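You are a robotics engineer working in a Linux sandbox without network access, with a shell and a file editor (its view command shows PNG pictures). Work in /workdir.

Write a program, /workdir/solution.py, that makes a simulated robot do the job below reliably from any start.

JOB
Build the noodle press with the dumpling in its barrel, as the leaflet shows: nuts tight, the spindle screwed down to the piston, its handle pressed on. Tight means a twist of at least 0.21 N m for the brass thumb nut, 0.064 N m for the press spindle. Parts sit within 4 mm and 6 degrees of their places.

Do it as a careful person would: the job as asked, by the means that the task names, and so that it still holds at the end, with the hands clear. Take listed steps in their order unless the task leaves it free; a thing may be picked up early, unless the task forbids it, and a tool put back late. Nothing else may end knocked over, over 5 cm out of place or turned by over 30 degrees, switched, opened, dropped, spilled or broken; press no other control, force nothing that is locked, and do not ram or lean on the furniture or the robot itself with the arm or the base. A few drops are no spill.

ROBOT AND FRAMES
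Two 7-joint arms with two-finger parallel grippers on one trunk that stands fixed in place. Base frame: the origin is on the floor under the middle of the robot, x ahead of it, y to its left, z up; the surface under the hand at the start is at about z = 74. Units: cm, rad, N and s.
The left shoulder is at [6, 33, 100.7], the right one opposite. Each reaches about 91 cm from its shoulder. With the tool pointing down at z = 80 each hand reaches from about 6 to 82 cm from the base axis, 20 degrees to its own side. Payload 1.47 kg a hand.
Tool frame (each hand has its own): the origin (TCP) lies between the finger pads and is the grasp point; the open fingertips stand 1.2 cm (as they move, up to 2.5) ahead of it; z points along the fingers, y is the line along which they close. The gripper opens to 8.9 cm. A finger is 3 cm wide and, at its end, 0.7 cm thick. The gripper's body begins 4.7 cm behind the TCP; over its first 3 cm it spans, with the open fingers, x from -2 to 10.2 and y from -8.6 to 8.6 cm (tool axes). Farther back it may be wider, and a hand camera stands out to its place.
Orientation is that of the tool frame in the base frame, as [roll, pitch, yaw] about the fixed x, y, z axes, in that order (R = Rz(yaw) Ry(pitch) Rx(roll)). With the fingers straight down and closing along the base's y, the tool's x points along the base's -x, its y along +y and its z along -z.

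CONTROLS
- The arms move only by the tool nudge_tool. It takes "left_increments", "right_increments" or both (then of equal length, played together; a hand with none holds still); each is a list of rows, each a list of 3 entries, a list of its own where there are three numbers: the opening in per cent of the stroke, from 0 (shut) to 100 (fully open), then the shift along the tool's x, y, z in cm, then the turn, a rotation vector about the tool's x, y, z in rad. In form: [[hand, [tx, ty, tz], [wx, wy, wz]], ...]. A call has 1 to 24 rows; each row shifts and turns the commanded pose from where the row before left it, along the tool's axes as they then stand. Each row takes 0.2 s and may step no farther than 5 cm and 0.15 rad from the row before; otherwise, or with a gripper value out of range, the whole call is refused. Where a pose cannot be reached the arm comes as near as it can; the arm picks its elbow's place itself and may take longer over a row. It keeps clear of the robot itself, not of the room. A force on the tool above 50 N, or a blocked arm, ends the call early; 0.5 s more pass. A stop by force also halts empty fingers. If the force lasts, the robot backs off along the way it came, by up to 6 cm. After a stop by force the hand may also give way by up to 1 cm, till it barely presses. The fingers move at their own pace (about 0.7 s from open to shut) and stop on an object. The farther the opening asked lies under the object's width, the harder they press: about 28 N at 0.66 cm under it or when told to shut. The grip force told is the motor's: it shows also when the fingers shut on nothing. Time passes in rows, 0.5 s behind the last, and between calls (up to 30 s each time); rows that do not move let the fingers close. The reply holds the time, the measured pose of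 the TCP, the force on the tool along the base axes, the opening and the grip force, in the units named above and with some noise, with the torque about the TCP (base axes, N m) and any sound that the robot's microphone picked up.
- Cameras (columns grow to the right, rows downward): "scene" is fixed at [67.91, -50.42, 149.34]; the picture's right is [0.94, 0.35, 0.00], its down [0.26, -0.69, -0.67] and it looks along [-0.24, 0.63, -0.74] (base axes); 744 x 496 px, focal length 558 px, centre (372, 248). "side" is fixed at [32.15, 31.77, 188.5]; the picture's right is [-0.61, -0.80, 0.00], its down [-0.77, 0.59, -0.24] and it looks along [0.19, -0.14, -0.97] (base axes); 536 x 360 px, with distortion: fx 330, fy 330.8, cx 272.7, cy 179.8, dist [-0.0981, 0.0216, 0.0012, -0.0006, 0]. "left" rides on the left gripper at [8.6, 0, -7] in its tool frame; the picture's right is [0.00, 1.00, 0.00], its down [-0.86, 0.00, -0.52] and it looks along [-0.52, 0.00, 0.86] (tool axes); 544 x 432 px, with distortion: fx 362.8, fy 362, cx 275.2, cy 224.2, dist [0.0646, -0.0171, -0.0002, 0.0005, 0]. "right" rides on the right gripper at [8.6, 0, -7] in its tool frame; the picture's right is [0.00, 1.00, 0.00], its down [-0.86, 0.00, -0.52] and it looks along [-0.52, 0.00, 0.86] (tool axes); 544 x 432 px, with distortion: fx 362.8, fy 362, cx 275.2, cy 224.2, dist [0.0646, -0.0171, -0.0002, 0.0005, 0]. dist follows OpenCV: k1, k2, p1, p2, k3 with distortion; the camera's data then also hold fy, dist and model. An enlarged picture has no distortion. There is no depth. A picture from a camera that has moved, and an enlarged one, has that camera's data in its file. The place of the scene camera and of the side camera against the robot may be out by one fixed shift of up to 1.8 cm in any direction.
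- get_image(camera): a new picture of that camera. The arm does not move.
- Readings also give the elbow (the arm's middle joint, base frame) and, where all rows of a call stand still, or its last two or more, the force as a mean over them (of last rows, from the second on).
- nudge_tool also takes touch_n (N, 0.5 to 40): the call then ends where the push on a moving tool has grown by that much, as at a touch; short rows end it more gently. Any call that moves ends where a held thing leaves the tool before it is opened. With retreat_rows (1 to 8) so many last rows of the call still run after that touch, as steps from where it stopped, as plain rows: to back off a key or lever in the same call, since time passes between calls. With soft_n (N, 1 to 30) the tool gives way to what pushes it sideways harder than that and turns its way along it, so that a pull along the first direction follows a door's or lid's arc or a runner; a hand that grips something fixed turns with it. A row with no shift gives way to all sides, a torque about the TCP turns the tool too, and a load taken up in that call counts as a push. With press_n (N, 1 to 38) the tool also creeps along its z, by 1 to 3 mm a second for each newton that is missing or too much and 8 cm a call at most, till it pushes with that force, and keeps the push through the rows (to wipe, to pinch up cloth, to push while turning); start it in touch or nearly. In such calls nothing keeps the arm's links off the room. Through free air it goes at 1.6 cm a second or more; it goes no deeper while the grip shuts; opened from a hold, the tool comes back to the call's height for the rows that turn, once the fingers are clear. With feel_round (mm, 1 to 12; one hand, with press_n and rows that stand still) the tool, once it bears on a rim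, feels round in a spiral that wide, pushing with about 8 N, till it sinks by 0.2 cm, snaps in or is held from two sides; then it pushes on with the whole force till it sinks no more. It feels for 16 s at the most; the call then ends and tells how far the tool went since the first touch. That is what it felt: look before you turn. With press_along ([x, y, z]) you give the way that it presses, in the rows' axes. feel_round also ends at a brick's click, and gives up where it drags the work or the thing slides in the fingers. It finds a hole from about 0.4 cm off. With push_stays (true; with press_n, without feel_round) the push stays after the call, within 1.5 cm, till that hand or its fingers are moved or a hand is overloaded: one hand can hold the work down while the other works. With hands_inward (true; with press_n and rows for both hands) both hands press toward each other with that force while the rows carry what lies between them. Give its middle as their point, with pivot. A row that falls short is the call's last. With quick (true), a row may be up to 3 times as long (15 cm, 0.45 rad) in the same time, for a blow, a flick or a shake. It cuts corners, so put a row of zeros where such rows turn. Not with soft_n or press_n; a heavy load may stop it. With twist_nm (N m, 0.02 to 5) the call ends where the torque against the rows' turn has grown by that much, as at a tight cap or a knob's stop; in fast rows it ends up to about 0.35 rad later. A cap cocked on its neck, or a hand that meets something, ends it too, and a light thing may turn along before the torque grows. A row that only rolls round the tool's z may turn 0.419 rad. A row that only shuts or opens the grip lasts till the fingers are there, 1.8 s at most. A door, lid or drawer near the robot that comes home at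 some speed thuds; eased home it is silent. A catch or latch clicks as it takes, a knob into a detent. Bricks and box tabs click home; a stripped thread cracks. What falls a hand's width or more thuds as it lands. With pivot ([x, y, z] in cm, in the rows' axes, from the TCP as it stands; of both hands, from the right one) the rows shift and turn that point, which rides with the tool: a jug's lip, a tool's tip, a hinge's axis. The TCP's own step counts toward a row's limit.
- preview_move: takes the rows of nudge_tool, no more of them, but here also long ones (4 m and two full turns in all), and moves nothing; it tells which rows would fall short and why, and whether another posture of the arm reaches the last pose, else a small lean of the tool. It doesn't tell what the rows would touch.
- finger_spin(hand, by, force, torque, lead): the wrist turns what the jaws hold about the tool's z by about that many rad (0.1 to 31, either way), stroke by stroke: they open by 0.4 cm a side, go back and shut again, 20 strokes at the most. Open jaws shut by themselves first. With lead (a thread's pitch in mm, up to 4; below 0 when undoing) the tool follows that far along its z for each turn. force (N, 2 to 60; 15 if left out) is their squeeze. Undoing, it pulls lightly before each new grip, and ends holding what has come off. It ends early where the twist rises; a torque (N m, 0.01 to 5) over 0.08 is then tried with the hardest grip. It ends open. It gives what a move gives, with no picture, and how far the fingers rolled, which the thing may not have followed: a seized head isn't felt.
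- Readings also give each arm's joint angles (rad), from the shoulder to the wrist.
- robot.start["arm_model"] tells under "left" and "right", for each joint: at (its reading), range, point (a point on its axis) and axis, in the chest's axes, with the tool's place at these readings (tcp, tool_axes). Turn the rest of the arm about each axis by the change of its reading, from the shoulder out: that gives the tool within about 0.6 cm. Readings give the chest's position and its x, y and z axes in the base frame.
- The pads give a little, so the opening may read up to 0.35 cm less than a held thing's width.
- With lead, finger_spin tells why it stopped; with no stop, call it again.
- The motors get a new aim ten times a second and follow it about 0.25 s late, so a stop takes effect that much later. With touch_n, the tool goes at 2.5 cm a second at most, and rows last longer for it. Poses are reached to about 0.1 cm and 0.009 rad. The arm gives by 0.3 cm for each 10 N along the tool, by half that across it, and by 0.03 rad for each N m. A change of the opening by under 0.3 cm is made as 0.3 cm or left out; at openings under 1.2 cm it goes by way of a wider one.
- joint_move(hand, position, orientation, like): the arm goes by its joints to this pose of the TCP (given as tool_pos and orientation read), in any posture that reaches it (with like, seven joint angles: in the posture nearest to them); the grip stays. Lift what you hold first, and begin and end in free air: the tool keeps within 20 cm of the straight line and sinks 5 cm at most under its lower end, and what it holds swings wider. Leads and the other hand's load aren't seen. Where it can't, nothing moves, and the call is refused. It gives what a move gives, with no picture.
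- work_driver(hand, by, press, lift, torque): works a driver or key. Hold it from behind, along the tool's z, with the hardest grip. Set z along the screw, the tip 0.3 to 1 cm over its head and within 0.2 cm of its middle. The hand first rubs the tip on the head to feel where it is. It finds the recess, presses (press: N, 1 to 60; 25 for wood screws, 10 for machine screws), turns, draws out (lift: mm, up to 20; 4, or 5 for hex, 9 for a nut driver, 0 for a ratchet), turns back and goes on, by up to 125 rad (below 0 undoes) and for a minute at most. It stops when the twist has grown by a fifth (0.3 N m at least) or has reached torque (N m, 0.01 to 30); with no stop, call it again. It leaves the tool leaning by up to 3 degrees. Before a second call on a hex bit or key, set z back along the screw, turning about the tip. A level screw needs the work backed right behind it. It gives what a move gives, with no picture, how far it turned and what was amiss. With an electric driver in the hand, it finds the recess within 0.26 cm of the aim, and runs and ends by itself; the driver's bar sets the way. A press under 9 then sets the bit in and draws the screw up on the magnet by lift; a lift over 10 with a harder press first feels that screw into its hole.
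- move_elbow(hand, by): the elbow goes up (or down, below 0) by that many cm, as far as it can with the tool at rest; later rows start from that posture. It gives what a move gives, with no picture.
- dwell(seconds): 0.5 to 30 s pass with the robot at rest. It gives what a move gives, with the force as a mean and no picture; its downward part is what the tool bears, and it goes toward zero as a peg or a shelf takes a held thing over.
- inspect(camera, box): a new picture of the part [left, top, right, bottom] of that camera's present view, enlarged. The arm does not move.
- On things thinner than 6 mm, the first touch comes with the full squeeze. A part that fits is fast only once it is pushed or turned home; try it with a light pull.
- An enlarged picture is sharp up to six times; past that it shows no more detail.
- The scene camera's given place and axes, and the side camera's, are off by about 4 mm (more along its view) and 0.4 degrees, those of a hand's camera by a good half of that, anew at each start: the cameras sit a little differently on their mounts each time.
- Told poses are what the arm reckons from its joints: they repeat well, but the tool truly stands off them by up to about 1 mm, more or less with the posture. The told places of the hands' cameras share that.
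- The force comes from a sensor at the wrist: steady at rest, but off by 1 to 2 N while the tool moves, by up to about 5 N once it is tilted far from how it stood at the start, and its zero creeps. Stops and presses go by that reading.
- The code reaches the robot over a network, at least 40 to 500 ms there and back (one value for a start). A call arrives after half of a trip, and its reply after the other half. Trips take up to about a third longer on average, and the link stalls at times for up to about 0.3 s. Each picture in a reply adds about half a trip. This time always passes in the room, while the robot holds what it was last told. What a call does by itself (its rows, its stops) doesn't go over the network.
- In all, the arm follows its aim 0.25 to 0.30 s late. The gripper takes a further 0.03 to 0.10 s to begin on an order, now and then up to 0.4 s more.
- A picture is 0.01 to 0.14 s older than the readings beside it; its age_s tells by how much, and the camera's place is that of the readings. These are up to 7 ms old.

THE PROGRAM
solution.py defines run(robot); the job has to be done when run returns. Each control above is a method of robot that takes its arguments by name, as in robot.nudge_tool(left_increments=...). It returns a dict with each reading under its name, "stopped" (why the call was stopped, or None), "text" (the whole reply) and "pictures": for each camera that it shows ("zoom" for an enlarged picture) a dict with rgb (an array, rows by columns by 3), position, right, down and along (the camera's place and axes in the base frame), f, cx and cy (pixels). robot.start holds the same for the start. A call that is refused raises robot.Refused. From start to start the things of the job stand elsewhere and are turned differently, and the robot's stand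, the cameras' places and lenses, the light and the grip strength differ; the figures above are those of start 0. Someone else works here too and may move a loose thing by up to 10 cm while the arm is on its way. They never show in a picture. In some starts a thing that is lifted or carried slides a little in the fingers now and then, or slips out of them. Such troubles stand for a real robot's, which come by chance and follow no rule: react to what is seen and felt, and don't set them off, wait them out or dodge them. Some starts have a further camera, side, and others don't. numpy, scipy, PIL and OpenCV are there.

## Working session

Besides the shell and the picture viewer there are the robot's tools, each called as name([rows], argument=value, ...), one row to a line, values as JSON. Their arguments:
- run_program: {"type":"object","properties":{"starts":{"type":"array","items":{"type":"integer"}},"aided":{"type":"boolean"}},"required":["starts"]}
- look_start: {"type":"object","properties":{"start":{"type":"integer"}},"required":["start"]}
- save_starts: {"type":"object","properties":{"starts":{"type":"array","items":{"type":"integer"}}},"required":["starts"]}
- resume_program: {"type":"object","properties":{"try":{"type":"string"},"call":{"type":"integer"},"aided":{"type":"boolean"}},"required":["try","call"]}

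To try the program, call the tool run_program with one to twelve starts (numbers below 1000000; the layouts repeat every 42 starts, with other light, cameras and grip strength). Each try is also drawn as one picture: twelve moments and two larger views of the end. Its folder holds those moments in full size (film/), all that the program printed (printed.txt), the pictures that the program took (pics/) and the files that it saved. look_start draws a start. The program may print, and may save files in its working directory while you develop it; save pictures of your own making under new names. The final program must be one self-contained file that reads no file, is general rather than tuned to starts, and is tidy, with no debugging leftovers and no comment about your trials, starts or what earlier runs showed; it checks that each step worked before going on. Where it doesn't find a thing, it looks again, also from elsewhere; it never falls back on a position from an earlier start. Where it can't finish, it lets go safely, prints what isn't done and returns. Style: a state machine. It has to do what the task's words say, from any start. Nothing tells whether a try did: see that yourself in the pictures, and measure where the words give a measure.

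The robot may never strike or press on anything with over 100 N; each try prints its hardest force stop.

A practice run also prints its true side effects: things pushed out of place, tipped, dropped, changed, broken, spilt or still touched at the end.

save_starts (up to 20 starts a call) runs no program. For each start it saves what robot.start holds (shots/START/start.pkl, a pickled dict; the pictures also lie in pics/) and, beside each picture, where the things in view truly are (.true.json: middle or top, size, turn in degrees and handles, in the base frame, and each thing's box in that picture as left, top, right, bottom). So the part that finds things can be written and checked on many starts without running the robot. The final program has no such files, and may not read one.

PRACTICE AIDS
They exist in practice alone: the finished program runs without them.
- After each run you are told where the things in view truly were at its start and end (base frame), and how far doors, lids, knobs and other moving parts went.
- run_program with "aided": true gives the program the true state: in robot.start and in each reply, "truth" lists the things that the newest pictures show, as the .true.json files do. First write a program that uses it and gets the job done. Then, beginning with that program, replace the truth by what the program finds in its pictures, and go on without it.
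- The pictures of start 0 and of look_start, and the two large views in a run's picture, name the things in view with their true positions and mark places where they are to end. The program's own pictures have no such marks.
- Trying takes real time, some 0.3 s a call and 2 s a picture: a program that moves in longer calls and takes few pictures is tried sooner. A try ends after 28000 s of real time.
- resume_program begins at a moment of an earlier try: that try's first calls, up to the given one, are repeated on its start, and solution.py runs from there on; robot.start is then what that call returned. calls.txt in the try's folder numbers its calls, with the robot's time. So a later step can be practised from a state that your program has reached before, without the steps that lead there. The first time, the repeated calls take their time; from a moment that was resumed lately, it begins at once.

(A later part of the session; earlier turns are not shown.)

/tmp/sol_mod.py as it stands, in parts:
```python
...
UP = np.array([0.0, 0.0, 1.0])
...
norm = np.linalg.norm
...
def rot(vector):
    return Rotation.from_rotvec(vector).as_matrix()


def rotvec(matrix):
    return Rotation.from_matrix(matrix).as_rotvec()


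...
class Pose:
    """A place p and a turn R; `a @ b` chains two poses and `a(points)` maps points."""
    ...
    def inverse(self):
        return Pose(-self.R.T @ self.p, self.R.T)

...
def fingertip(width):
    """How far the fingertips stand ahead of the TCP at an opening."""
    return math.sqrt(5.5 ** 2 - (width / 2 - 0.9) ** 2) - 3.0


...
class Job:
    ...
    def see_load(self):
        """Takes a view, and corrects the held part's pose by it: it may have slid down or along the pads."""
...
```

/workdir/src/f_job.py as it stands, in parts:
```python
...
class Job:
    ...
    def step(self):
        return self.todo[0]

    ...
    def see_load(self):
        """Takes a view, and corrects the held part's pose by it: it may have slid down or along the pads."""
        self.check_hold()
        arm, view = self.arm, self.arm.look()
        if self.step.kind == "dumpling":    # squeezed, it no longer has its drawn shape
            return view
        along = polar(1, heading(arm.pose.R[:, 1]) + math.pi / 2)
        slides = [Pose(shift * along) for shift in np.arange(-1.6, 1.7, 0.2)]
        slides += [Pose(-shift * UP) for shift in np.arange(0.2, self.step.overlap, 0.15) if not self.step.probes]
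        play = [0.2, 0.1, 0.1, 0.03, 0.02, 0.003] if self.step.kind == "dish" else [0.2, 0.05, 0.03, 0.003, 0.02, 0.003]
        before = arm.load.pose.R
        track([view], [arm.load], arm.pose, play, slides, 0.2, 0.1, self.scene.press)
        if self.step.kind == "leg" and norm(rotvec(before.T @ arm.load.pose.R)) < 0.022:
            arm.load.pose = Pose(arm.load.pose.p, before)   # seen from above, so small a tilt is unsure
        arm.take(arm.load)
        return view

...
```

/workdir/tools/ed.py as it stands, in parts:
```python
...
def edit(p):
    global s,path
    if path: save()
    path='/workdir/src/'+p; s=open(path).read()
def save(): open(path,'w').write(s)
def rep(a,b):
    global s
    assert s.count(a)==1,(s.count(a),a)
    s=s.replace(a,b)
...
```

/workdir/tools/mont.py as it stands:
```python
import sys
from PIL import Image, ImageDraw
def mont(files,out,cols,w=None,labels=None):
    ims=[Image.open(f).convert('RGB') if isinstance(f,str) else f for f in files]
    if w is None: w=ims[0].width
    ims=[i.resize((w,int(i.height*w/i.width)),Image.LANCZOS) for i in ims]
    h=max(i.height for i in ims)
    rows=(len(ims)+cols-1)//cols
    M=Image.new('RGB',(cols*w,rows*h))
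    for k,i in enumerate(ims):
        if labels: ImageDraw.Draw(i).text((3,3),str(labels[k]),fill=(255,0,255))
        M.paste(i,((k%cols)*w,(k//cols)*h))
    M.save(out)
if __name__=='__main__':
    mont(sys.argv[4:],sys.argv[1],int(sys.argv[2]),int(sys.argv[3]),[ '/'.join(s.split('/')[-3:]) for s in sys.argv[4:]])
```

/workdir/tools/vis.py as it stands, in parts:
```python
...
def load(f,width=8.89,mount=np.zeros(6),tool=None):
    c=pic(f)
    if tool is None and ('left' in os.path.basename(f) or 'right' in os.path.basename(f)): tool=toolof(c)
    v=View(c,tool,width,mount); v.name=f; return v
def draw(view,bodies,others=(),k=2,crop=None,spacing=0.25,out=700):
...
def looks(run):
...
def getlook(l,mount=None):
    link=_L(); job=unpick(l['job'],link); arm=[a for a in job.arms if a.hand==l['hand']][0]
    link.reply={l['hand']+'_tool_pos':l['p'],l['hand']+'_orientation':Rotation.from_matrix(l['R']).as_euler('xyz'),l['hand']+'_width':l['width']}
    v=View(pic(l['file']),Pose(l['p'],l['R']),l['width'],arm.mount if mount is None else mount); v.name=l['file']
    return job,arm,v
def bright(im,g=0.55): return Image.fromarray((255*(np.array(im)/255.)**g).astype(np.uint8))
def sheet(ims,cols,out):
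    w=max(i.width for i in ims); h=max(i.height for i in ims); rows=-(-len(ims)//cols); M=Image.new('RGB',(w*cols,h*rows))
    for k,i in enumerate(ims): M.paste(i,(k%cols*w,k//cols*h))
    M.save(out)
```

```bash
cd /workdir && cat src/a_geometry.py src/b_parts.py; ls runs 2>/dev/null | tail -5; ls
```

```text
"""Builds the noodle press from the parts on the two trays, in the leaflet's order.

Parts are found by fitting their drawn shapes to the edges in the hand cameras' pictures.
Lengths are in cm, angles in rad, forces in N and twists in N m.
"""
import contextlib
import copy
import enum
import functools
import itertools
import math
import operator
import re
from dataclasses import dataclass, replace

import cv2
import numpy as np
from scipy.spatial.transform import Rotation

# ---------------------------------------------------------------------------- geometry

UP = np.array([0.0, 0.0, 1.0])
THIRD = 2 * math.pi / 3
rad = math.radians
norm = np.linalg.norm
first = operator.itemgetter(0)


def rot(vector):
    return Rotation.from_rotvec(vector).as_matrix()


def rotvec(matrix):
    return Rotation.from_matrix(matrix).as_rotvec()


def wrap(angle, period=2 * math.pi):
    return (angle + period / 2) % period - period / 2


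def polar(radius, angle, z=0.0):
    return np.array([radius * math.cos(angle), radius * math.sin(angle), z])


def heading(vector):
    return math.atan2(vector[1], vector[0])


class Pose:
    """A place p and a turn R; `a @ b` chains two poses and `a(points)` maps points."""

    def __init__(self, p=(0, 0, 0), R=None):
        self.p = np.array(p, float)
        self.R = np.eye(3) if R is None else R

    def __matmul__(self, other):
        return Pose(self.p + self.R @ other.p, self.R @ other.R)

    def __call__(self, points):
        return np.asarray(points) @ self.R.T + self.p

    def __add__(self, shift):
        return Pose(self.p + shift, self.R)

    def local(self, points):
        return (np.asarray(points) - self.p) @ self.R

    def inverse(self):
        return Pose(-self.R.T @ self.p, self.R.T)

    @property
    def yaw(self):
        return math.atan2(self.R[1, 0] - self.R[0, 1], self.R[0, 0] + self.R[1, 1])

    @property
    def tilt(self):
        return math.acos(min(1.0, max(-1.0, self.R[2, 2])))


def upright(p=(0, 0, 0), yaw=0.0):
    return Pose(p, rot(yaw * UP))


def tool_axes(facing, lean=0.0, roll=0.0):
    """Fingers down, the camera on the side `facing`, then leant that way and rolled sideways."""
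    return rot(facing * UP) @ rot([roll, 0, 0]) @ rot([0, -lean, 0]) @ np.diag([1.0, -1, -1])


class Prism:
    """A convex polygon, grown by a radius that changes with height: (z, radius) pairs."""

    def __init__(self, profile, corners=((0, 0),), pose=None, hole=False):
        self.z, self.r = np.array(profile, float).T
        self.corners = np.array(corners, float)[:, :2]
        self.pose = pose or Pose()
        self.hole = hole

    def distance(self, points):
        """Roughly the distance of points from the surface, below zero inside."""
        points = self.pose.local(points)
        x, y, z = points[..., 0], points[..., 1], points[..., 2]
        if len(self.corners) == 1:
            across = np.hypot(x - self.corners[0, 0], y - self.corners[0, 1])
        else:
            across, inside = np.inf, len(self.corners) > 2
            for a, b in zip(self.corners, np.roll(self.corners, -1, 0)):
                (ex, ey), dx, dy = b - a, x - a[0], y - a[1]
                t = np.clip((dx * ex + dy * ey) / (ex * ex + ey * ey), 0, 1)
                across = np.minimum(across, np.hypot(dx - t * ex, dy - t * ey))
                inside = inside & (ex * dy > ey * dx)
            across = np.where(inside, -across, across)
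        ends = np.maximum(self.z[0] - z, z - self.z[-1]) - (0.1 if self.hole else 0)
        return np.maximum(across - np.interp(z, self.z, self.r), ends)

    def ring(self, z, radius, spacing):
        """Points round the prism at one height, and the tangents there."""
        def middles(length, least=0):
            count = max(least, round(length / spacing))
            return (np.arange(count) + 0.5) / max(count, 1)

        points, angles = [], []
        after = np.roll(self.corners, -1, 0)
        bend = 2 * math.pi / len(self.corners)
        for a, b in zip(self.corners, after):
            normal = heading(b - a) - math.pi / 2
            run = middles(norm(b - a), 2 if norm(b - a) else 0)
            arc = middles(radius * bend, round(bend * 1.3) if radius else 0)
            points += [a + run[:, None] * (b - a), np.tile(b, (len(arc), 1))]
            angles += [np.full(len(run), normal), normal + bend * arc]
        angles = np.concatenate(angles)
        cos, sin, zero = np.cos(angles), np.sin(angles), np.zeros(len(angles))
        points = np.c_[np.concatenate(points) + radius * np.c_[cos, sin], zero + z]
        return self.pose(points), np.c_[-sin, cos, zero] @ self.pose.R.T

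    def flanks(self, eye, spacing):
        """Points on the outline of a round prism's side as seen from eye, and the tangents."""
        eye = self.pose.local(eye) - [*self.corners[0], 0]
        for z0, z1, r0, r1 in zip(self.z, self.z[1:], self.r, self.r[1:]):
            if len(self.corners) > 1 or self.hole or z1 - z0 < spacing / 2:
                continue
            slope = (r1 - r0) / (z1 - z0)
            cosine = (r0 + slope * (eye[2] - z0)) / (norm(eye[:2]) + 1e-9)
            count = round((z1 - z0) / spacing + 0.5)
            t = ((np.arange(count) + 0.5) / count)[:, None]
            for side in (-1, 1) if abs(cosine) < 1 else ():
                angle = heading(eye) + side * math.acos(cosine)
                a, b = polar(r0, angle, z0), polar(r1, angle, z1)
                points = a + t * (b - a) + [*self.corners[0], 0]
                yield self.pose(points), np.tile(self.pose.R @ (b - a) / norm(b - a), (count, 1))


class Shape:
    """Prisms less the holes in them.

    It looks the same after a turn by period (0: after any turn). Of a smooth shape only the
    outline shows as an edge.
    """

    def __init__(self, *prisms, period=0.0, smooth=False):
        self.prisms, self.period, self.smooth = prisms, period, smooth
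        skin, rings = [], []
        for prism in prisms:
            levels = np.union1d(prism.z[[0, -1]], np.arange(prism.z[0], prism.z[-1], 0.8))
            skin += [prism.ring(z, np.interp(z, prism.z, prism.r), 0.8)[0] for z in levels]
            for z, radius in zip(prism.z, prism.r):
                points, tangents = prism.ring(z, radius, 0.2 + 0.04 * (radius + np.ptp(prism.corners)))
                solids = [other for other in prisms if other is not prism and not (other.hole or prism.hole)]
                free = np.ones(len(points), bool)
                for other in solids:
                    free &= other.distance(points + (0.01 if z < prism.z[-1] else -0.01) * UP) > 0
                rings.append((points[free], tangents[free]))
        self.skin, self.rings = np.concatenate(skin), rings
        self.height = self.skin[:, 2].max()
        self.radius = norm(self.skin[:, :2], axis=1).max()
        self.middle = self.height / 2 * UP

    def distance(self, points):
        distance = np.inf
        for prism in self.prisms:
            own = prism.distance(points)
            distance = np.maximum(distance, -own) if prism.hole else np.minimum(distance, own)
        return distance

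    def resting(self, tilt):
        """The pose in which the shape lies on the floor over the origin, tipped that far about its y axis."""
        R = rot([0, tilt, 0])
        return Pose([-(R @ self.middle)[0], 0, -(self.skin @ R[2]).min()], R)

    def hides(self, points, eye, through=False):
        """Which points the shape hides from eye (with through: also which it stands behind)."""
        rays = eye - points
        rays /= norm(rays, axis=1, keepdims=True)
        steps = np.r_[0.06:0.7:0.12, 0.8:4:0.25, 4:max(self.height, self.radius) + 4:0.5]
        steps = np.r_[steps, -steps[:16]] if through else steps
        return self.distance(points[:, None] + steps[:, None] * rays[:, None]).min(1) < -0.012

    def edges(self, eye):
        """Points on the edges that show from eye, and their tangents, in the shape's frame."""
        found = self.rings + [flank for prism in self.prisms for flank in prism.flanks(eye, 0.4)]
        points, tangents = (np.concatenate(each) for each in zip(*found))
        rays = eye - points
        seen = np.abs((rays * tangents).sum(1)) < 0.9 * norm(rays, axis=1) + (np.abs(tangents[:, 2]) > 0.9) * 99
        seen &= (np.abs(self.distance(points)) < 0.03) & ~self.hides(points, eye, self.smooth)
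        return points[seen], tangents[seen]


# ------------------------------------------------------------------------------- parts

TABLE = 74.0        # height of the table's top
TRAY = 74.4         # height of the trays' floors
RIM = 75.4          # height of the trays' rims
LEG_CIRCLE = 7.2    # from the press's axis to its legs
DISH_WALL = 0.64    # how far from its axis the fingers lie on the dish's wall
CORNERS = [polar(LEG_CIRCLE, k * THIRD) for k in range(3)]


def tube(radius, z0, z1, **rest):
    return Prism([(z0, radius), (z1, radius)], **rest)


def square(side):
    return [polar(side / math.sqrt(2), (k + 0.5) * math.pi / 2) for k in range(4)]


SHAPES = {
    "foot": Shape(
        Prism([(0, 9.8), (1.0, 9.8), (1.4, 9.3)]), tube(4.8, 1.4, 1.7), tube(4.42, 1.6, 1.7, hole=True),
        *[tube(1.4, 1.4, 3.2, corners=[c]) for c in CORNERS],
        *[tube(0, 0.5, 3.2, corners=square(1.02), pose=upright(c, heading(c)), hole=True) for c in CORNERS],
        period=THIRD),
    "dish": Shape(Prism([(0, 4.2), (1.7, 5.2)]), Prism([(0.25, 4.0), (1.7, 5.05)], hole=True)),
    "leg": Shape(
        tube(0, 0, 1.7, corners=square(1.0)), tube(0.83, 1.7, 7.68), Prism([(7.68, 0.39), (19.9, 0.39)])),
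    "plate": Shape(
        tube(1.6, 0, 0.8, corners=CORNERS), tube(3.07, 0, 0.8, hole=True),
        *[tube(0.44, 0, 0.8, corners=[c], hole=True) for c in CORNERS], period=THIRD),
    "cup": Shape(tube(3.01, 0, 2.38), tube(3.49, 0.8, 1.0), tube(2.74, 0.42, 2.38, hole=True)),
    "barrel": Shape(tube(2.68, 0, 6.18), tube(2.39, 0, 6.18, hole=True)),
    "dumpling": Shape(
        Prism([(0, 1.3), (0.1, 1.7), (0.4, 2.0), (0.8, 2.1), (2.6, 2.1), (3.0, 2.0), (3.3, 1.7), (3.4, 1.3)]),
        smooth=True),
    "piston": Shape(tube(2.3, 0, 1.2), tube(0.79, 1.2, 5.15)),
    "sleeve": Shape(tube(0.79, 0, 9.48), tube(0.44, 0, 9.48, hole=True)),
    "yoke": Shape(
        *[tube(1.25, 0, 0.8, corners=[(0, 0, 0), c]) for c in CORNERS], tube(1.68, 0, 1.95),
        tube(0.7, 0, 1.95, hole=True), *[tube(0.44, 0, 0.8, corners=[c], hole=True) for c in CORNERS],
        period=THIRD),
    "nut": Shape(tube(0.75, 0, 0.42), tube(1.35, 0.42, 1.38), tube(0.44, 0, 1.38, hole=True)),
    "spindle": Shape(tube(0.65, 0, 6.05), tube(1.46, 6.05, 7.25), tube(0.49, 7.25, 8.5)),
    "handle": Shape(
        tube(1.08, 0, 2.47),
        *[tube(radius, start, end, pose=Pose(1.75 * UP, rot([side * math.pi / 2, 0, 0])))
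          for side in (-1, 1) for radius, start, end in ((0.37, 0.5, 3.1), (0.78, 3.0, 7.5))],
        period=math.pi),
    "holder": Shape(tube(1.3, 0, 2.0)),
    "pin": Shape(tube(0.4, 0, 2.0)),
}
STANDS = {"leg": "holder", "spindle": "holder", "sleeve": "pin"}    # what keeps the slim parts upright on the tray


@dataclass(eq=False)
class Body:
    """A part and where it is believed to be."""
    kind: str
    pose: Pose

    @property
    def shape(self):
        return SHAPES[self.kind]

    @property
    def middle(self):
        return self.pose(self.shape.middle)

    @property
    def top(self):
        return self.pose(self.shape.height * UP)

    @property
    def skin(self):
        return self.pose(self.shape.skin)

    @property
    def is_toppled(self):
        return self.pose.tilt > 0.8


@dataclass
class Thread:
    home: float     # height of the part's underside above the table when it is tight
    pitch: float
    tight: float    # the least twist that it has to take


@dataclass
class Step:
    """One picture of the leaflet."""
    kind: str
    guide: str              # the part that it goes on or in
    seat: float             # height of its underside above the table where it is let go
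    entry: float            # how far it slides along its guide on the way there
    width: float            # between the pads
    opening: float          # of the fingers as they come and go
    tips: float             # height of the lowest fingertip above its underside
    leans: tuple = (0,)     # of the hand that holds it, in degrees
    pushes: tuple = (8, 8)  # the forces that seat it, tried in turn; none: it is left to slide in
    squeeze: float = 0.0    # the opening asked as the fingers close
    count: int = 1
    thread: Thread = None
    probes: tuple = ()      # flat spots beside its place, on which its lower end can be felt
    falls: tuple = ()       # the tilts, in degrees, at which it may lie after a fall

    @property
    def overlap(self):
        """How far the fingers reach down the part, and so how far it can slide in them."""
        return SHAPES[self.kind].height - self.tips

    @property
    def back(self):
        """How far along its axis the hand comes in on the part."""
        return self.overlap + 2.5

    @property
    def sag(self):
        """The extra room that is kept under a slim part, which may have slid unseen."""
        return 2.0 if self.kind in STANDS else 0.0


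LEAFLET = [
    Step("dish", "foot", 1.4, 0.6, 0.5, 1.6, 1.06, (1, -1), pushes=(4, 4)),
    Step("leg", "foot", 1.5, 1.7, 0.8, 5.5, 13.7, (0, 15, 30, 40), pushes=(4, 4, 14), count=3,
         probes=((0, 3, -0.1), (0, -3, -0.1))),
    Step("plate", "leg", 9.2, 12.2, 2.54, 3.5, 0.15),
    Step("cup", "plate", 9.2, 0.8, 6.04, 7.8, 1.15, (0, 15, -15), falls=(109, 180)),
    Step("barrel", "cup", 9.6, 2.0, 5.35, 7.3, 3.2, (0, 15, -15, 30)),
    Step("dumpling", "barrel", 14.2, 1.6, 4.2, 5.8, 1.8, (0, 15, -15, 30), pushes=(), squeeze=3.72,
         falls=(90,)),
    Step("piston", "barrel", 13.0, 2.8, 1.6, 3.5, 3.1, (0, 15, -15, 25), pushes=(3, 3), falls=(111,)),
    Step("sleeve", "leg", 10.0, 11.4, 1.58, 3.5, 5.3, (0, 15, 30, 40), count=3),
    Step("yoke", "leg", 19.5, 1.9, 3.38, 5.0, 0.95, (0, 8, -8)),
    Step("nut", "leg", 21.04, 0.4, 2.77, 4.4, 0.3, (0, 10, -10, 20), pushes=(4, 4), count=3,
         thread=Thread(20.3, 0.125, 0.21), falls=(90, 180)),
    Step("spindle", "yoke", 20.35, 1.15, 2.89, 4.6, 4.1, (0, 15, 30, 40), pushes=(4, 4),
         thread=Thread(18.2, 0.35, 0.064), probes=[polar(3.2, k * THIRD, -0.05) for k in range(3)]),
    Step("handle", "spindle", 25.5, 1.2, 2.2, 4.0, 0.9, (0, 10, -10, 20, -20), pushes=(19, 19)),
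]
STEPS = {step.kind: step for step in LEAFLET}
058_start142
059_start121
059_start134
059_start136
059_start141
dev
pics
runs
shots
solution.py
src
start0
tools
v
```

```bash
cd /workdir && cat tools/vis.py | head -60; cat tools/ed.py; cat tools/lg.sh; cat tools/build.py
```

```text
import sys,json,glob,os,time,importlib.util,pickle
import numpy as np,cv2
from PIL import Image
sys.path.insert(0,'/workdir/tools')
src=''.join(open(f).read() for f in sorted(glob.glob('/workdir/src/[a-y]_*.py')))
open('/tmp/sol_mod.py','w').write(src)
sys.path.insert(0,'/tmp')
from sol_mod import *
import sol_mod as S
from mont import mont
np.set_printoptions(suppress=True,precision=3,linewidth=200)
CAMR=np.array([[0,1,0],[-0.8564,0,-0.5163],[-0.5163,0,0.8564]]).T
def pic(f):
    c=json.load(open(f.replace('.png','.json'))); c['rgb']=np.array(Image.open(f).convert('RGB')); return c
def toolof(c):
    R=np.array([c['right'],c['down'],c['along']]).T@CAMR.T
    R=Rotation.from_matrix(R).as_matrix()
    return Pose(np.array(c['position'])-R@CAMERA,R)
def load(f,width=8.89,mount=np.zeros(6),tool=None):
    c=pic(f)
    if tool is None and ('left' in os.path.basename(f) or 'right' in os.path.basename(f)): tool=toolof(c)
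    v=View(c,tool,width,mount); v.name=f; return v
def draw(view,bodies,others=(),k=2,crop=None,spacing=0.25,out=700):
    im=np.clip(view.rgb,0,255).astype(np.uint8)
    P,T=outline(bodies,view,others); s=view.shows(P); uv=view.project(P)[0]
    if crop is None: lo=np.zeros(2); sz=view.size.astype(float)
    else:
        u=uv[s] if s.any() else uv
        c=(u.min(0)+u.max(0))/2; h=(u.max(0)-u.min(0)).max()/2*1.12+6; lo=c-h; sz=np.array([2*h,2*h]); k=out/(2*h)
    M=np.array([[k,0,-lo[0]*k],[0,k,-lo[1]*k]])
    im=cv2.warpAffine(im,M,(int(sz[0]*k),int(sz[1]*k)),flags=cv2.INTER_CUBIC)
    for p,ok in zip(uv,s):
        q=((p-lo)*k*16).astype(int)
        if np.abs(q).max()<1e6: cv2.circle(im,tuple(map(int,q)),20,(255,0,0) if ok else (0,255,255),-1,cv2.LINE_AA,4)
    return Image.fromarray(im)
def truth_bodies(start):
    T={}
    for f in glob.glob(f'/workdir/shots/{start%42}/pics/*.true.json'):
        for t in json.load(open(f))['things']: T[tuple(t['centre'])]=t
    return [body_of(t) for t in T.values()]
def body_of(t):
    kind=t['name'].split()[-1]; yaw=rad(t['yaw']+90); c=np.array(t['centre']); c[2]=t['foot_top_z'][0]
    if kind in('plate','yoke'): c-=polar(1.8,yaw)
    return Body(kind,upright(c,yaw))
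def world(start):
    B=truth_bodies(start); get=lambda k:sorted([b for b in B if b.kind==k],key=lambda b:-b.pose.p[1])
    n=get('nut'); l=get('leg')
    if len(n)<3: B.append(Body('nut',upright(2*n[1].pose.p-n[0].pose.p)))
    if not get('spindle'): B.append(Body('spindle',upright(l[2].pose.p+(l[2].pose.p-l[1].pose.p)*9.5/7.5)))
    B.append(Body('handle',get('cup')[0].pose@Pose([8.3,3,0])))
    return B
def survey_views(run):
    Rf=sorted(glob.glob(f'/workdir/runs/{run}/pics/*right.png')); Lf=sorted(glob.glob(f'/workdir/runs/{run}/pics/*left.png'))
    if len(Lf)>15: Lf=[Lf[0]]+Lf[2:]
    return [load(f) for f in Lf],[load(f) for f in Rf]
MP=np.array([.3,.3,.3,.006,.006,.006])
def calibrated(run):
    B=world(int(run.split('start')[1])); L,R=survey_views(run)
    B[-1]=search(L[3:5]+L[9:10],'handle',Pose(),B[-1].pose.p,(4,4),2)[0][1]
    G=lambda:[Group([b],[.1,.1,0,0,0,0.02*bool(b.shape.period)] if b.kind!='handle' else [1,1,0,0,0,.05]) for b in B]
s=path=None
def edit(p):
    global s,path
    if path: save()
    path='/workdir/src/'+p; s=open(path).read()
def save(): open(path,'w').write(s)
def rep(a,b):
    global s
    assert s.count(a)==1,(s.count(a),a)
    s=s.replace(a,b)
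def between(a,b,new):
    global s
    assert s.count(a)==1,(s.count(a),a)
    i=s.index(a); j=s.index(b,i); s=s[:i]+new+s[j:]
#!/bin/bash
# lg.sh RUN FROMCALL TOCALL
awk -v a=${2:-0} -v b=${3:-99999} '/^   #[0-9]+/{n=substr($1,2)+0} n>=a&&n<=b' /workdir/runs/$1/log.txt | sed -e "s/; the commanded pose now lies on the row's line, as far along as the tool got//" -e 's/the force on the tool changed by as much as was asked/TOUCH/' -e 's/; the commanded pose is now the measured one//' -e 's/  */ /g' -e 's/\[ /[/g' -e 's/ \]/]/g' -e 's/(\(left\|right\) hand)//' -e "s/'//g"| grep -v "get_i"
"""build.py [final] [resume=RUN:CALL[:STATE]] [stop=STATE:N] [max=N] [exp=FILE]"""
import sys,glob,pickle,base64
a=dict(x.split('=') if '=' in x else (x,1) for x in sys.argv[1:])
s=''.join(open(f).read() for f in sorted(glob.glob('/workdir/src/[a-y]_*.py')))
if 'final' not in a:
    res=None
    if 'resume' in a:
        run,call,*st=a['resume'].split(':'); d=f'/workdir/runs/{run}'
        sn=[x for x in pickle.load(open(d+'/state.pkl','rb'))['snaps'] if x[0]==int(call) and (not st or x[1]==st[0])][0]
        res=(sn[0],sn[1],base64.b64encode(sn[3]).decode()); print('resume',d,sn[:3])
    stop=(a['stop'].split(':')[0],int(a['stop'].split(':')[1])) if 'stop' in a else None
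    s+=f"\nRESUME={res!r}\nSTOP={stop!r}\nMAXTROUBLE={int(a.get('max',99))}\n"+open('/workdir/dev/z_debug.py').read()
    if 'exp' in a: s+=open(a['exp']).read()
open('/workdir/solution.py','w').write(s); compile(s,'s','exec'); print(len(s.split('\n')),'lines')
```

```bash
cd /workdir && cat > /tmp/e.py <<'EOF'
from ed import *
import ed
edit('f_job.py')
rep('''        slides += [Pose(-shift * UP) for shift in np.arange(0.2, self.step.overlap, 0.15) if not self.step.probes]
''','''        slides += [Pose(-shift * UP) for shift in np.arange(0.2, self.step.overlap, 0.15) if not self.step.probes]
        if self.step.kind == "leg":
            pads = arm.pose @ Pose((fingertip(self.step.width) - 1.5) * UP)
            slides += [pads @ Pose(R=rot([0, tilt, 0])) @ pads.inverse() for tilt in np.arange(-0.2, 0.2, 0.015)]
''')
rep('''it may have slid down or along the pads."""''','''it may have slid or tilted between the pads."""''')
save()
EOF
PYTHONPATH=tools python3 /tmp/e.py; sed -n 60,120p tools/vis.py
```

```text
    G=lambda:[Group([b],[.1,.1,0,0,0,0.02*bool(b.shape.period)] if b.kind!='handle' else [1,1,0,0,0,.05]) for b in B]
    ml=fit(L,G(),0.6,mount_play=MP); mr=fit(R,G(),0.6,mount_play=MP)
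    fit(L+R,G(),0.3)
    return B,L,R,ml,mr
import io,zlib
class _L: pass
def unpick(b,link=None):
    class U(pickle.Unpickler):
        def persistent_load(s,i): return getattr(S,i[1]) if i[0]=='c' else link if i[0]=='l' else None if i[0]=='n' else STEPS[i[1]]
    return U(io.BytesIO(zlib.decompress(b))).load()
def looks(run):
    d=f'/workdir/runs/{run}'; out={}
    L=pickle.load(open(d+'/state.pkl','rb'))['looks']
    F=sorted([f for f in glob.glob(d+'/pics/*.png') if not os.path.basename(f).startswith('000')],key=lambda f:int(os.path.basename(f).split('_')[0]))
    for l in L:
        best=[f for f in F if f.endswith(l['hand']+'.png')]
        if 'pos' not in globals().setdefault('_POS',{}).get(d,{}):
            _POS[d]={'pos':{f:np.array(json.load(open(f.replace('.png','.json')))['position']) for f in F}}
        cam=l['p']+l['R']@CAMERA
        k=l['pic']-1+len(F)-L[-1]['pic']
        l['file']=min(best,key=lambda f:norm(_POS[d]['pos'][f]-cam)+0.02*abs(F.index(f)-k)); out[l['n']]=l
    return out
def getlook(l,mount=None):
    link=_L(); job=unpick(l['job'],link); arm=[a for a in job.arms if a.hand==l['hand']][0]
    link.reply={l['hand']+'_tool_pos':l['p'],l['hand']+'_orientation':Rotation.from_matrix(l['R']).as_euler('xyz'),l['hand']+'_width':l['width']}
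    v=View(pic(l['file']),Pose(l['p'],l['R']),l['width'],arm.mount if mount is None else mount); v.name=l['file']
    return job,arm,v
def bright(im,g=0.55): return Image.fromarray((255*(np.array(im)/255.)**g).astype(np.uint8))
def sheet(ims,cols,out):
    w=max(i.width for i in ims); h=max(i.height for i in ims); rows=-(-len(ims)//cols); M=Image.new('RGB',(w*cols,h*rows))
    for k,i in enumerate(ims): M.paste(i,(k%cols*w,k//cols*h))
    M.save(out)
```

```bash
cd /workdir && cat > /tmp/t.py <<'EOF'
import sys; sys.path.insert(0,'/workdir/tools')
from vis import *
for run in sys.argv[1:]:
    L=looks(run); out=[]
    for n,l in L.items():
        if l['state']!='ALIGN': continue
        job,arm,v=getlook(l)
        if job.step.kind!='leg' or not arm.load: continue
        job.check_hold=lambda:None; arm.look=lambda v=v:v
        b=arm.load.pose
        job.see_load()
        a=arm.load.pose
        out.append(f"{n}: d{np.round(a.p-b.p,2)} r{np.degrees(norm(rotvec(a.R@b.R.T))):.1f}")
    print(run,' | '.join(out),flush=True)
EOF
ls runs | grep -E '^05[57]' | tr '\n' ' '; (timeout 550 python3 /tmp/t.py 058_start121 $(ls runs | grep -E '^057') > /tmp/o1.txt 2>&1 &  timeout 550 python3 /tmp/t.py $(ls runs | grep -E '^055') > /tmp/o2.txt 2>&1; wait); cat /tmp/o1.txt /tmp/o2.txt | sed 's/  */ /g'
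```

```text
055_start120 055_start121 055_start122 055_start123 055_start124 055_start125 055_start126 055_start127 055_start128 055_start129 055_start130 055_start131 057_start132 057_start133 057_start134 057_start135 057_start136 057_start137 057_start138 057_start139 057_start140 057_start141 057_start142 057_start143 058_start121 56: d[-0.11 -0.1 0. ] r0.0 | 58: d[-0.07 -0.01 0. ] r0.0 | 76: d[-0.06 -0.12 -0.01] r0.0 | 78: d[-0.01 0.04 -0.01] r0.0 | 96: d[ 0.08 -0.09 -0.01] r0.0 | 98: d[ 0.03 -0.01 -0.01] r0.0 | 163: d[-0.93 -0.6 0.02] r3.8 | 165: d[-0.92 -0.53 0.02] r3.7 | 230: d[-1.22 -0.77 0.04] r4.9 | 232: d[0.03 0.01 0. ] r0.0
057_start132 58: d[ 0.06 0.08 -0.03] r0.0 | 61: d[-0.04 -0.07 -0.01] r0.0 | 79: d[-0. -0.08 -0.01] r0.0 | 82: d[-0.02 0.1 -0.04] r0.0 | 100: d[0. 0.07 0. ] r0.0 | 102: d[-0.04 -0.02 0. ] r0.0
057_start133 58: d[ 0.1 -0.1 0. ] r0.0 | 61: d[-0.01 -0.02 0. ] r0.0 | 79: d[ 0.05 -0.1 -0.01] r0.0 | 81: d[-0. 0.07 -0.03] r0.0
057_start134 56: d[ 0.01 -0.08 -0.01] r0.0 | 58: d[ 0.01 0.03 -0.01] r0.0 | 77: d[1.04 1.66 0.1 ] r7.6 | 83: d[0.04 0.15 0.06] r0.0 | 85: d[0.01 0.03 0.02] r0.0 | 103: d[ 0.08 -0.04 0. ] r0.0 | 105: d[-0.03 0.04 -0. ] r0.0
057_start135 56: d[0.04 0. 0. ] r0.0 | 59: d[0. 0.06 0. ] r0.0 | 77: d[ 0.02 -0.08 -0. ] r0.0 | 80: d[0.01 0.05 0. ] r0.0 | 99: d[-0.01 0.06 -0. ] r0.0 | 101: d[-0.03 0.01 0. ] r0.0 | 132: d[-0.08 -0.07 0. ] r0.0 | 134: d[0. 0.04 0. ] r0.0
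057_start136 57: d[0.12 0.07 0. ] r0.0 | 60: d[0.03 0.02 0. ] r0.0 | 78: d[ 0.09 0.07 -0. ] r0.0 | 81: d[-0.02 -0.06 0. ] r0.0 | 100: d[-0.03 0.01 -0. ] r0.0 | 102: d[-0.03 0.04 0. ] r0.0
057_start137 57: d[-0.07 0.07 -0.01] r0.0 | 60: d[ 0.04 -0.07 0.01] r0.0 | 78: d[-0.06 -0.05 -0. ] r0.0 | 81: d[-0.03 -0.04 0.01] r0.0 | 99: d[ 0. -0.01 0. ] r0.0 | 101: d[-0.01 0.02 -0. ] r0.0
057_start138 56: d[0.1 0.05 0.01] r0.0 | 59: d[ 0. -0.04 -0.01] r0.0 | 77: d[ 0.01 -0.14 -0. ] r0.0 | 80: d[-0.02 0.15 -0.01] r0.0 | 100: d[-0.03 0.01 0. ] r0.0 | 102: d[0.01 0.04 0. ] r0.0
057_start139 57: d[ 0.02 0.04 -0.02] r0.0 | 59: d[-0.01 -0.01 -0.02] r0.0 | 77: d[-0.02 0.12 0.03] r0.0 | 79: d[-0.05 0.05 0.02] r0.0 | 113: d[ 0.04 0.06 -0. ] r0.0 | 121: d[-0.35 -0.33 0.01] r0.0 | 123: d[0.05 0.15 0. ] r0.0 | 188: d[-1.4 -1.07 0.1 ] r6.8 | 190: d[ 0.21 0.12 -0.01] r0.0
057_start140 56: d[ 0.03 0.02 -0.01] r0.0 | 58: d[ 0.03 -0.02 0. ] r0.0 | 77: d[-0.03 -0.05 0.01] r0.0 | 79: d[-0.04 0.05 0.02] r0.0 | 97: d[ 0.03 -0.01 0. ] r0.0 | 99: d[-0.02 0.04 0. ] r0.0
057_start141 56: d[ 0.02 -0.02 0.05] r0.0 | 58: d[-0.01 0.01 0.04] r0.0 | 77: d[0. 0.03 0.01] r0.0 | 79: d[-0.08 -0.03 -0.01] r0.0 | 100: d[-0.01 0.08 0. ] r0.0 | 102: d[-0.04 -0.07 -0.01] r0.0
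057_start142 101: d[0.09 0.09 0. ] r0.0 | 103: d[-0.07 -0.03 -0.02] r0.0 | 121: d[-0.03 0.09 -0.01] r0.0 | 123: d[0. 0.1 0.07] r0.0 | 142: d[-0. -0.05 0. ] r0.0 | 144: d[0.03 0.13 0.03] r0.0
057_start143 58: d[-0.07 0.07 -0.01] r0.0 | 61: d[-0.02 -0.06 -0.05] r0.0 | 79: d[ 0. -0.08 -0.04] r0.0 | 81: d[-0. 0.09 -0.01] r0.0 | 99: d[ 0.05 0.05 -0. ] r0.0 | 101: d[-0.03 0. 0. ] r0.0
055_start120 57: d[ 0.08 -0.12 0.02] r0.0 | 60: d[-0.05 0.06 -0.04] r0.0 | 78: d[ 0.06 -0.03 -0.01] r0.0 | 81: d[-0.03 0.03 0.02] r0.0 | 100: d[-0.12 0.07 0. ] r0.0 | 102: d[0.05 0.03 0. ] r0.0
055_start121 57: d[-0.19 -0.12 0. ] r0.0 | 59: d[ 0.01 0.02 -0. ] r0.0 | 77: d[-0.1 -0.14 -0.01] r0.0 | 79: d[-0.02 0.08 -0.02] r0.0 | 97: d[ 0.01 -0.04 -0.03] r0.0 | 99: d[-0.02 0.02 -0.02] r0.0
055_start122 59: d[ 0.12 -0.07 0.02] r0.0 | 61: d[-0.06 0.1 -0.03] r0.0 | 79: d[ 0.03 -0.01 0.01] r0.0 | 81: d[0. 0.01 0. ] r0.0 | 100: d[0.09 0.07 0.01] r0.0 | 102: d[-0.08 0.03 -0.02] r0.0
055_start123 56: d[ 0.08 -0.02 0.03] r0.0 | 58: d[-0.06 0.02 0. ] r0.0 | 77: d[ 0. -0.16 -0.01] r0.0 | 79: d[ 0.06 0.17 -0.01] r0.0 | 100: d[-0.12 -0.01 -0.06] r0.0 | 102: d[ 0.07 0.01 -0. ] r0.0
055_start124 56: d[-0.07 -0.03 0. ] r0.0 | 59: d[0.02 0.01 0. ] r0.0 | 78: d[0.08 0.02 0. ] r0.0 | 81: d[-0.02 -0.01 0. ] r0.0 | 113: d[0.14 0.11 0. ] r0.0 | 115: d[-0.02 -0.11 0. ] r0.0 | 134: d[0.14 0.05 0. ] r0.0 | 136: d[-0.05 -0.02 0. ] r0.0
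055_start125 56: d[ 0.08 -0.08 -0.01] r0.0 | 58: d[-0.1 0.06 -0.04] r0.0 | 76: d[-0.13 -0.13 -0.01] r0.0 | 78: d[-0.04 0.04 0.03] r0.0 | 97: d[-0.07 -0.15 -0.02] r0.0 | 99: d[ 0.03 0.03 -0.01] r0.0
055_start126 57: d[ 0.29 -0.13 0.01] r0.0 | 65: d[-0.1 0.08 -0.03] r0.0 | 67: d[-0.04 0.03 0.01] r0.0 | 85: d[ 0.02 -0.07 0.03] r0.0 | 87: d[ 0.02 -0.04 -0.06] r0.0 | 106: d[-0.12 0.02 -0.02] r0.0 | 108: d[0.09 0.09 0.03] r0.0
055_start127 57: d[-0. 0.02 -0.05] r0.0 | 60: d[-0. -0.06 -0.03] r0.0 | 78: d[-0.04 -0.15 -0.02] r0.0 | 81: d[-0.11 0.02 0.01] r0.0 | 99: d[-0.05 0. 0. ] r0.0 | 101: d[ 0.04 -0. 0. ] r0.0
055_start128 57: d[0.02 0.05 0.04] r0.0 | 59: d[0.03 0.04 0.05] r0.0 | 78: d[ 0.04 -0.06 0.01] r0.0 | 80: d[-0.01 0.07 0.08] r0.0 | 102: d[-0.04 -0.03 -0.06] r0.0 | 104: d[-0.04 0.1 -0.05] r0.0
055_start129 57: d[ 0.12 -0.02 0. ] r0.0 | 59: d[-0.06 0.01 -0.04] r0.0 | 77: d[0.11 0.27 0.05] r0.0 | 79: d[-0. -0.04 -0.03] r0.0 | 98: d[-0.12 -0.12 -0.03] r0.0 | 100: d[-0.03 -0.03 0.01] r0.0
055_start130 57: d[-0.03 0.02 0. ] r0.0 | 60: d[ 0.03 -0.01 0. ] r0.0 | 78: d[-0.02 -0.06 -0. ] r0.0 | 81: d[0.01 0.02 0. ] r0.0 | 99: d[-0.06 0.01 -0. ] r0.0 | 101: d[0.01 0.1 0.01] r0.0
055_start131 56: d[ 0.14 0.07 -0.01] r0.0 | 58: d[-0.06 0.01 -0. ] r0.0 | 76: d[0.04 0.26 0.03] r0.0 | 78: d[-0. -0.01 0.02] r0.0 | 97: d[-0.03 -0.14 -0.05] r0.0 | 99: d[-0.04 0.05 0.02] r0.0
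```

```bash
cd /workdir && bash tools/lg.sh 057_start134 72 92 | cut -c1-220; cat > /tmp/t2.py <<'EOF'
import sys; sys.path.insert(0,'/workdir/tools')
from vis import *
run=sys.argv[1]; L=looks(run); ims=[]
for n in map(int,sys.argv[2:]):
    job,arm,v=getlook(L[n]); job.check_hold=lambda:None; arm.look=lambda v=v:v
    ims.append(bright(draw(v,[arm.load],job.scene.press,k=1.3)))
    job.see_load()
    ims.append(bright(draw(v,[arm.load],job.scene.press,k=1.3)))
sheet(ims,2,'/tmp/o.png')
EOF
python3 /tmp/t2.py 057_start134 77 83
```

```text
 track leg d[0.02 -0.02 0.] r[0. 0. 0.] -> [67.26 -10.95 74.5] yaw 0.0 like 0.54
GRASP leg call 72 t 175 
 #73 [179.9] R nudge 19 {touch_n: 7} p[67.16 -10.7 91.11] f[-0.5 0.2 0.8] t[0. -0.06 0.01] w5.49 g0.0 q[0.06 1.29 1.61] 
 #74 [181.4] R nudge 1 p[67.14 -10.67 91.09] f[-0.8 0.2 0.6] t[-0.03 -0.04 0.01] w0.81 g28.2 q[0.06 1.29 1.61] 
 #75 [183.3] R nudge 5 p[67.12 -10.68 94.66] f[-0.4 0.5 -0.9] t[-0.04 -0.01 0.] w0.81 g28.0 q[0.06 1.22 1.59] 
ALIGN leg call 75 t 183 
 #76 [187.8] R nudge 18 p[52.28 21.01 99.13] f[-0.1 0.4 -0.8] t[-0.08 0. -0.01] w0.81 g27.8 q[0.54 1.08 -0.04] 
 track leg d[0.36 0.51 -0.11] r[0.32 -0.04 -0.] -> [52.74 21.81 82.43] yaw 120.4 like 0.31
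 jump leg [0.36 0.51 -0.11] in ALIGN (call 77)
 track foot+ d[0.12 0.1 -0.] r[0. 0. 0.04] -> [56.24 15.13 74.] yaw 0.2 like 0.68
 #78 [191.6] R nudge 13 {touch_n: 7} p[52.26 20.74 96.97] f[0.1 0.3 1.] t[-0.02 0. -0.01] w0.81 g27.8 q[0.53 1.15 -0.03] stopped in row 10 : TOUCH
TROUBLE the right hand fell short: stopped in row 10 : TOUCH
RECOVER leg call 78 t 192 
GAUGE leg call 78 t 192 
 #79 [193.1] R nudge 3 p[49.84 19.66 97.12] f[-0.2 0.7 -0.6] t[-0.09 0.03 -0.01] w0.81 g28.0 q[0.55 1.33 -0.01] 
 #80 [198.3] R nudge 24 {touch_n: 5} p[49.87 19.69 95.17] f[0. 0.3 1.] t[-0.01 -0.01 0.] w0.81 g28.5 q[0.54 1.37 -0.01] stopped in row 21 : TOUCH
 #81 [199.5] R nudge 2 p[49.83 19.63 100.38] f[0.2 0.4 -1.1] t[-0.07 0.04 0.] w0.81 g27.8 q[0.55 1.26 -0.03] 
ALIGN leg call 81 t 200 
 #82 [201.2] R nudge 4 p[52.51 21.1 105.48] f[0. 0.3 -0.8] t[-0.07 0.01 -0.01] w0.81 g27.9 q[0.51 0.8 -0.08] 
 track leg d[0.04 0.15 0.06] r[-0.15 0.25 -0.] -> [52.71 21.54 85.77] yaw 120.3 like 0.60
 track foot+ d[0.01 -0.04 -0.] r[0. 0. 0.02] -> [56.25 15.09 74.] yaw 0.2 like 0.68
 #84 [207.4] R nudge 22 {touch_n: 7} p[52.43 21.01 97.71] f[-0.2 0.5 -1.2] t[-0.09 -0.02 -0.02] w0.81 g28.1 q[0.51 1.13 -0.05] 
 track leg d[0.01 0.03 0.02] r[0.01 0.12 -0.] -> [52.62 21.45 78.01] yaw 120.3 like 0.59
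SEAT leg call 85 t 207 
 #86 [209.6] R nudge 3 {touch_n: 7} p[52.41 20.85 97.47] f[-0.4 0.6 -0.8] t[-0.11 -0.04 -0.02] w0.81 g27.5 q[0.51 1.14 -0.04] 
 #87 [213.6] R nudge 16 {touch_n: 5} p[52.4 20.82 95.73] f[-0.5 0.4 -1.] t[-0.02 0.09 0.] w0.81 g28.0 q[0.51 1.18 -0.04] 
 #88 [216.5] R nudge 13 {touch_n: 4} p[52.41 20.87 95.26] f[-0.1 0.6 0.7] t[-0.05 0.03 0.] w0.81 g27.9 q[0.5 1.19 -0.04] stopped in row 10 : TOUCH
 #89 [218.5] R nudge 6 p[52.43 20.79 95.27] f[-0.6 0.2 3.3] t[-0.08 0.03 0.] w0.81 g27.8 q[0.52 1.19 -0.09] 
 gap 0.07
RELEASE leg call 89 t 218 
 #90 [221.8] R nudge 6 p[51.4 18.77 103.41] f[0.2 -0.4 0.5] t[0. 0.03 0.] w5.51 g0.1 q[0.54 1.12 -0.12] 
CHECK leg call 90 t 222 
 #92 [224.4] R nudge 6 p[52.91 17.28 109.67] f[-0.9 0.8 0.9] t[-0.13 -0.07 -0.08] w5.51 g0.0 q[0.51 1.43 0.14] 
```

View /tmp/o.png

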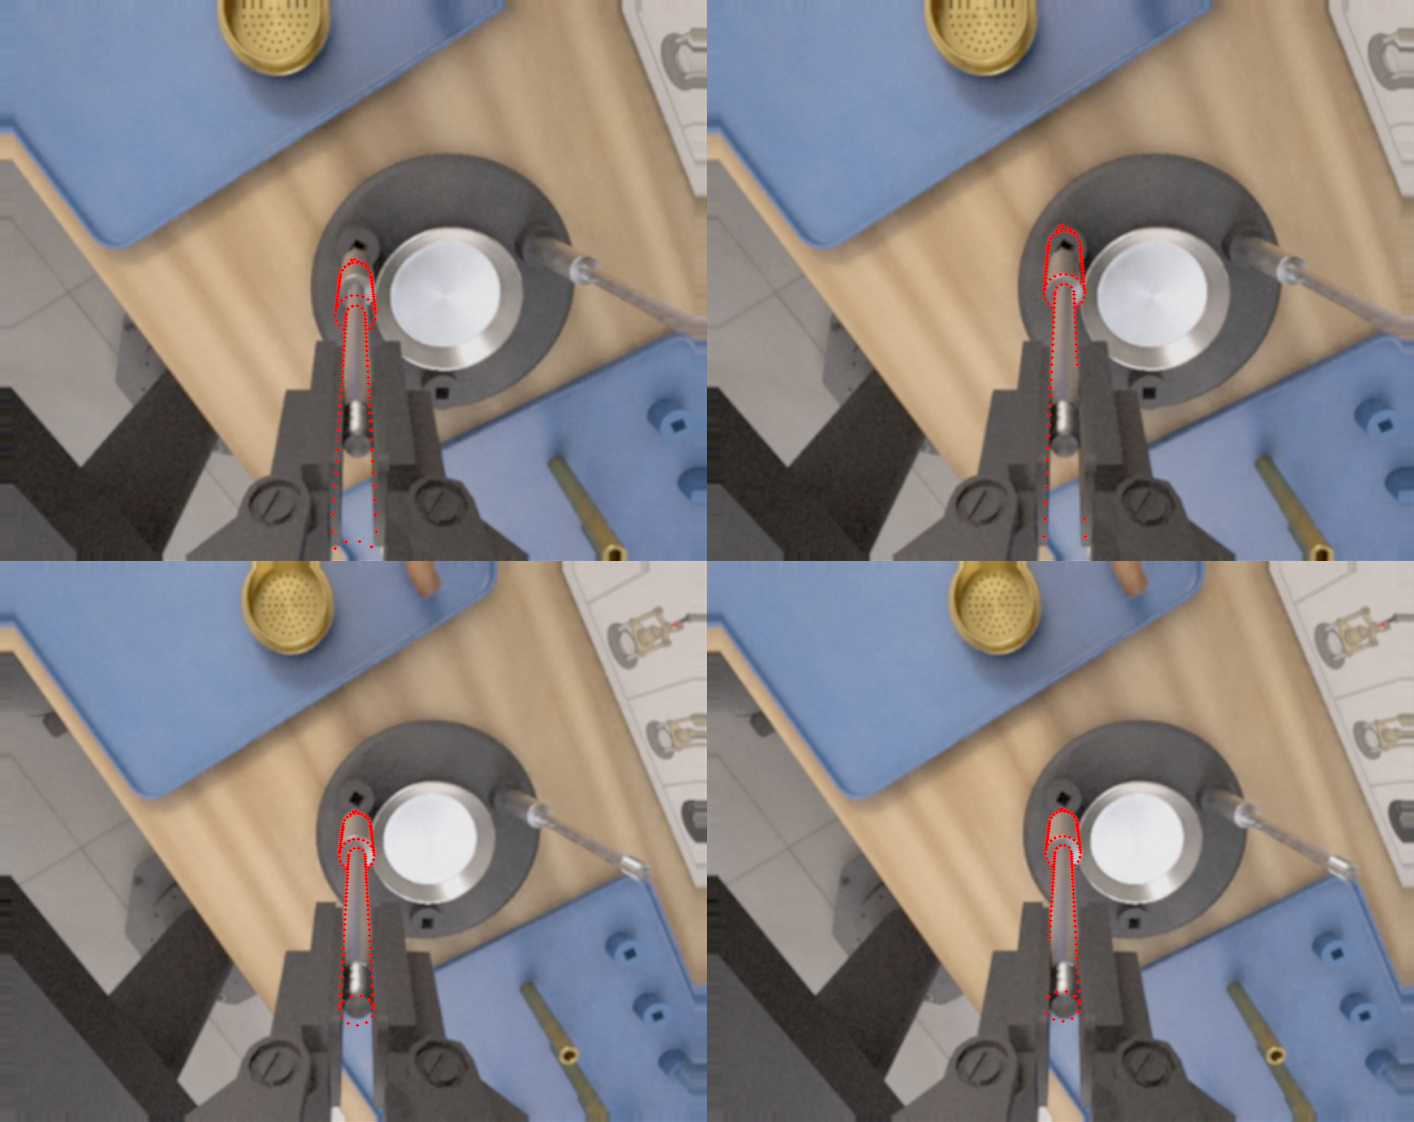

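```bash
cd /workdir && cat > /tmp/e.py <<'EOF'
from ed import *
edit('f_job.py')
rep('''        if self.step.kind == "leg":
            pads = arm.pose''','''        if self.step.kind == "leg" and self.plan in self.failed:    # meeting something may have tilted it
            pads = arm.pose''')
rep('''it may have slid or tilted between the pads."""''','''it may have slid down or along the pads."""''')
save()
EOF
PYTHONPATH=tools python3 /tmp/e.py; awk 'length>120' src/*.py; python3 tools/build.py stop=SEAT:16 exp=dev/x11.py max=2
```

```text
2000 lines
```

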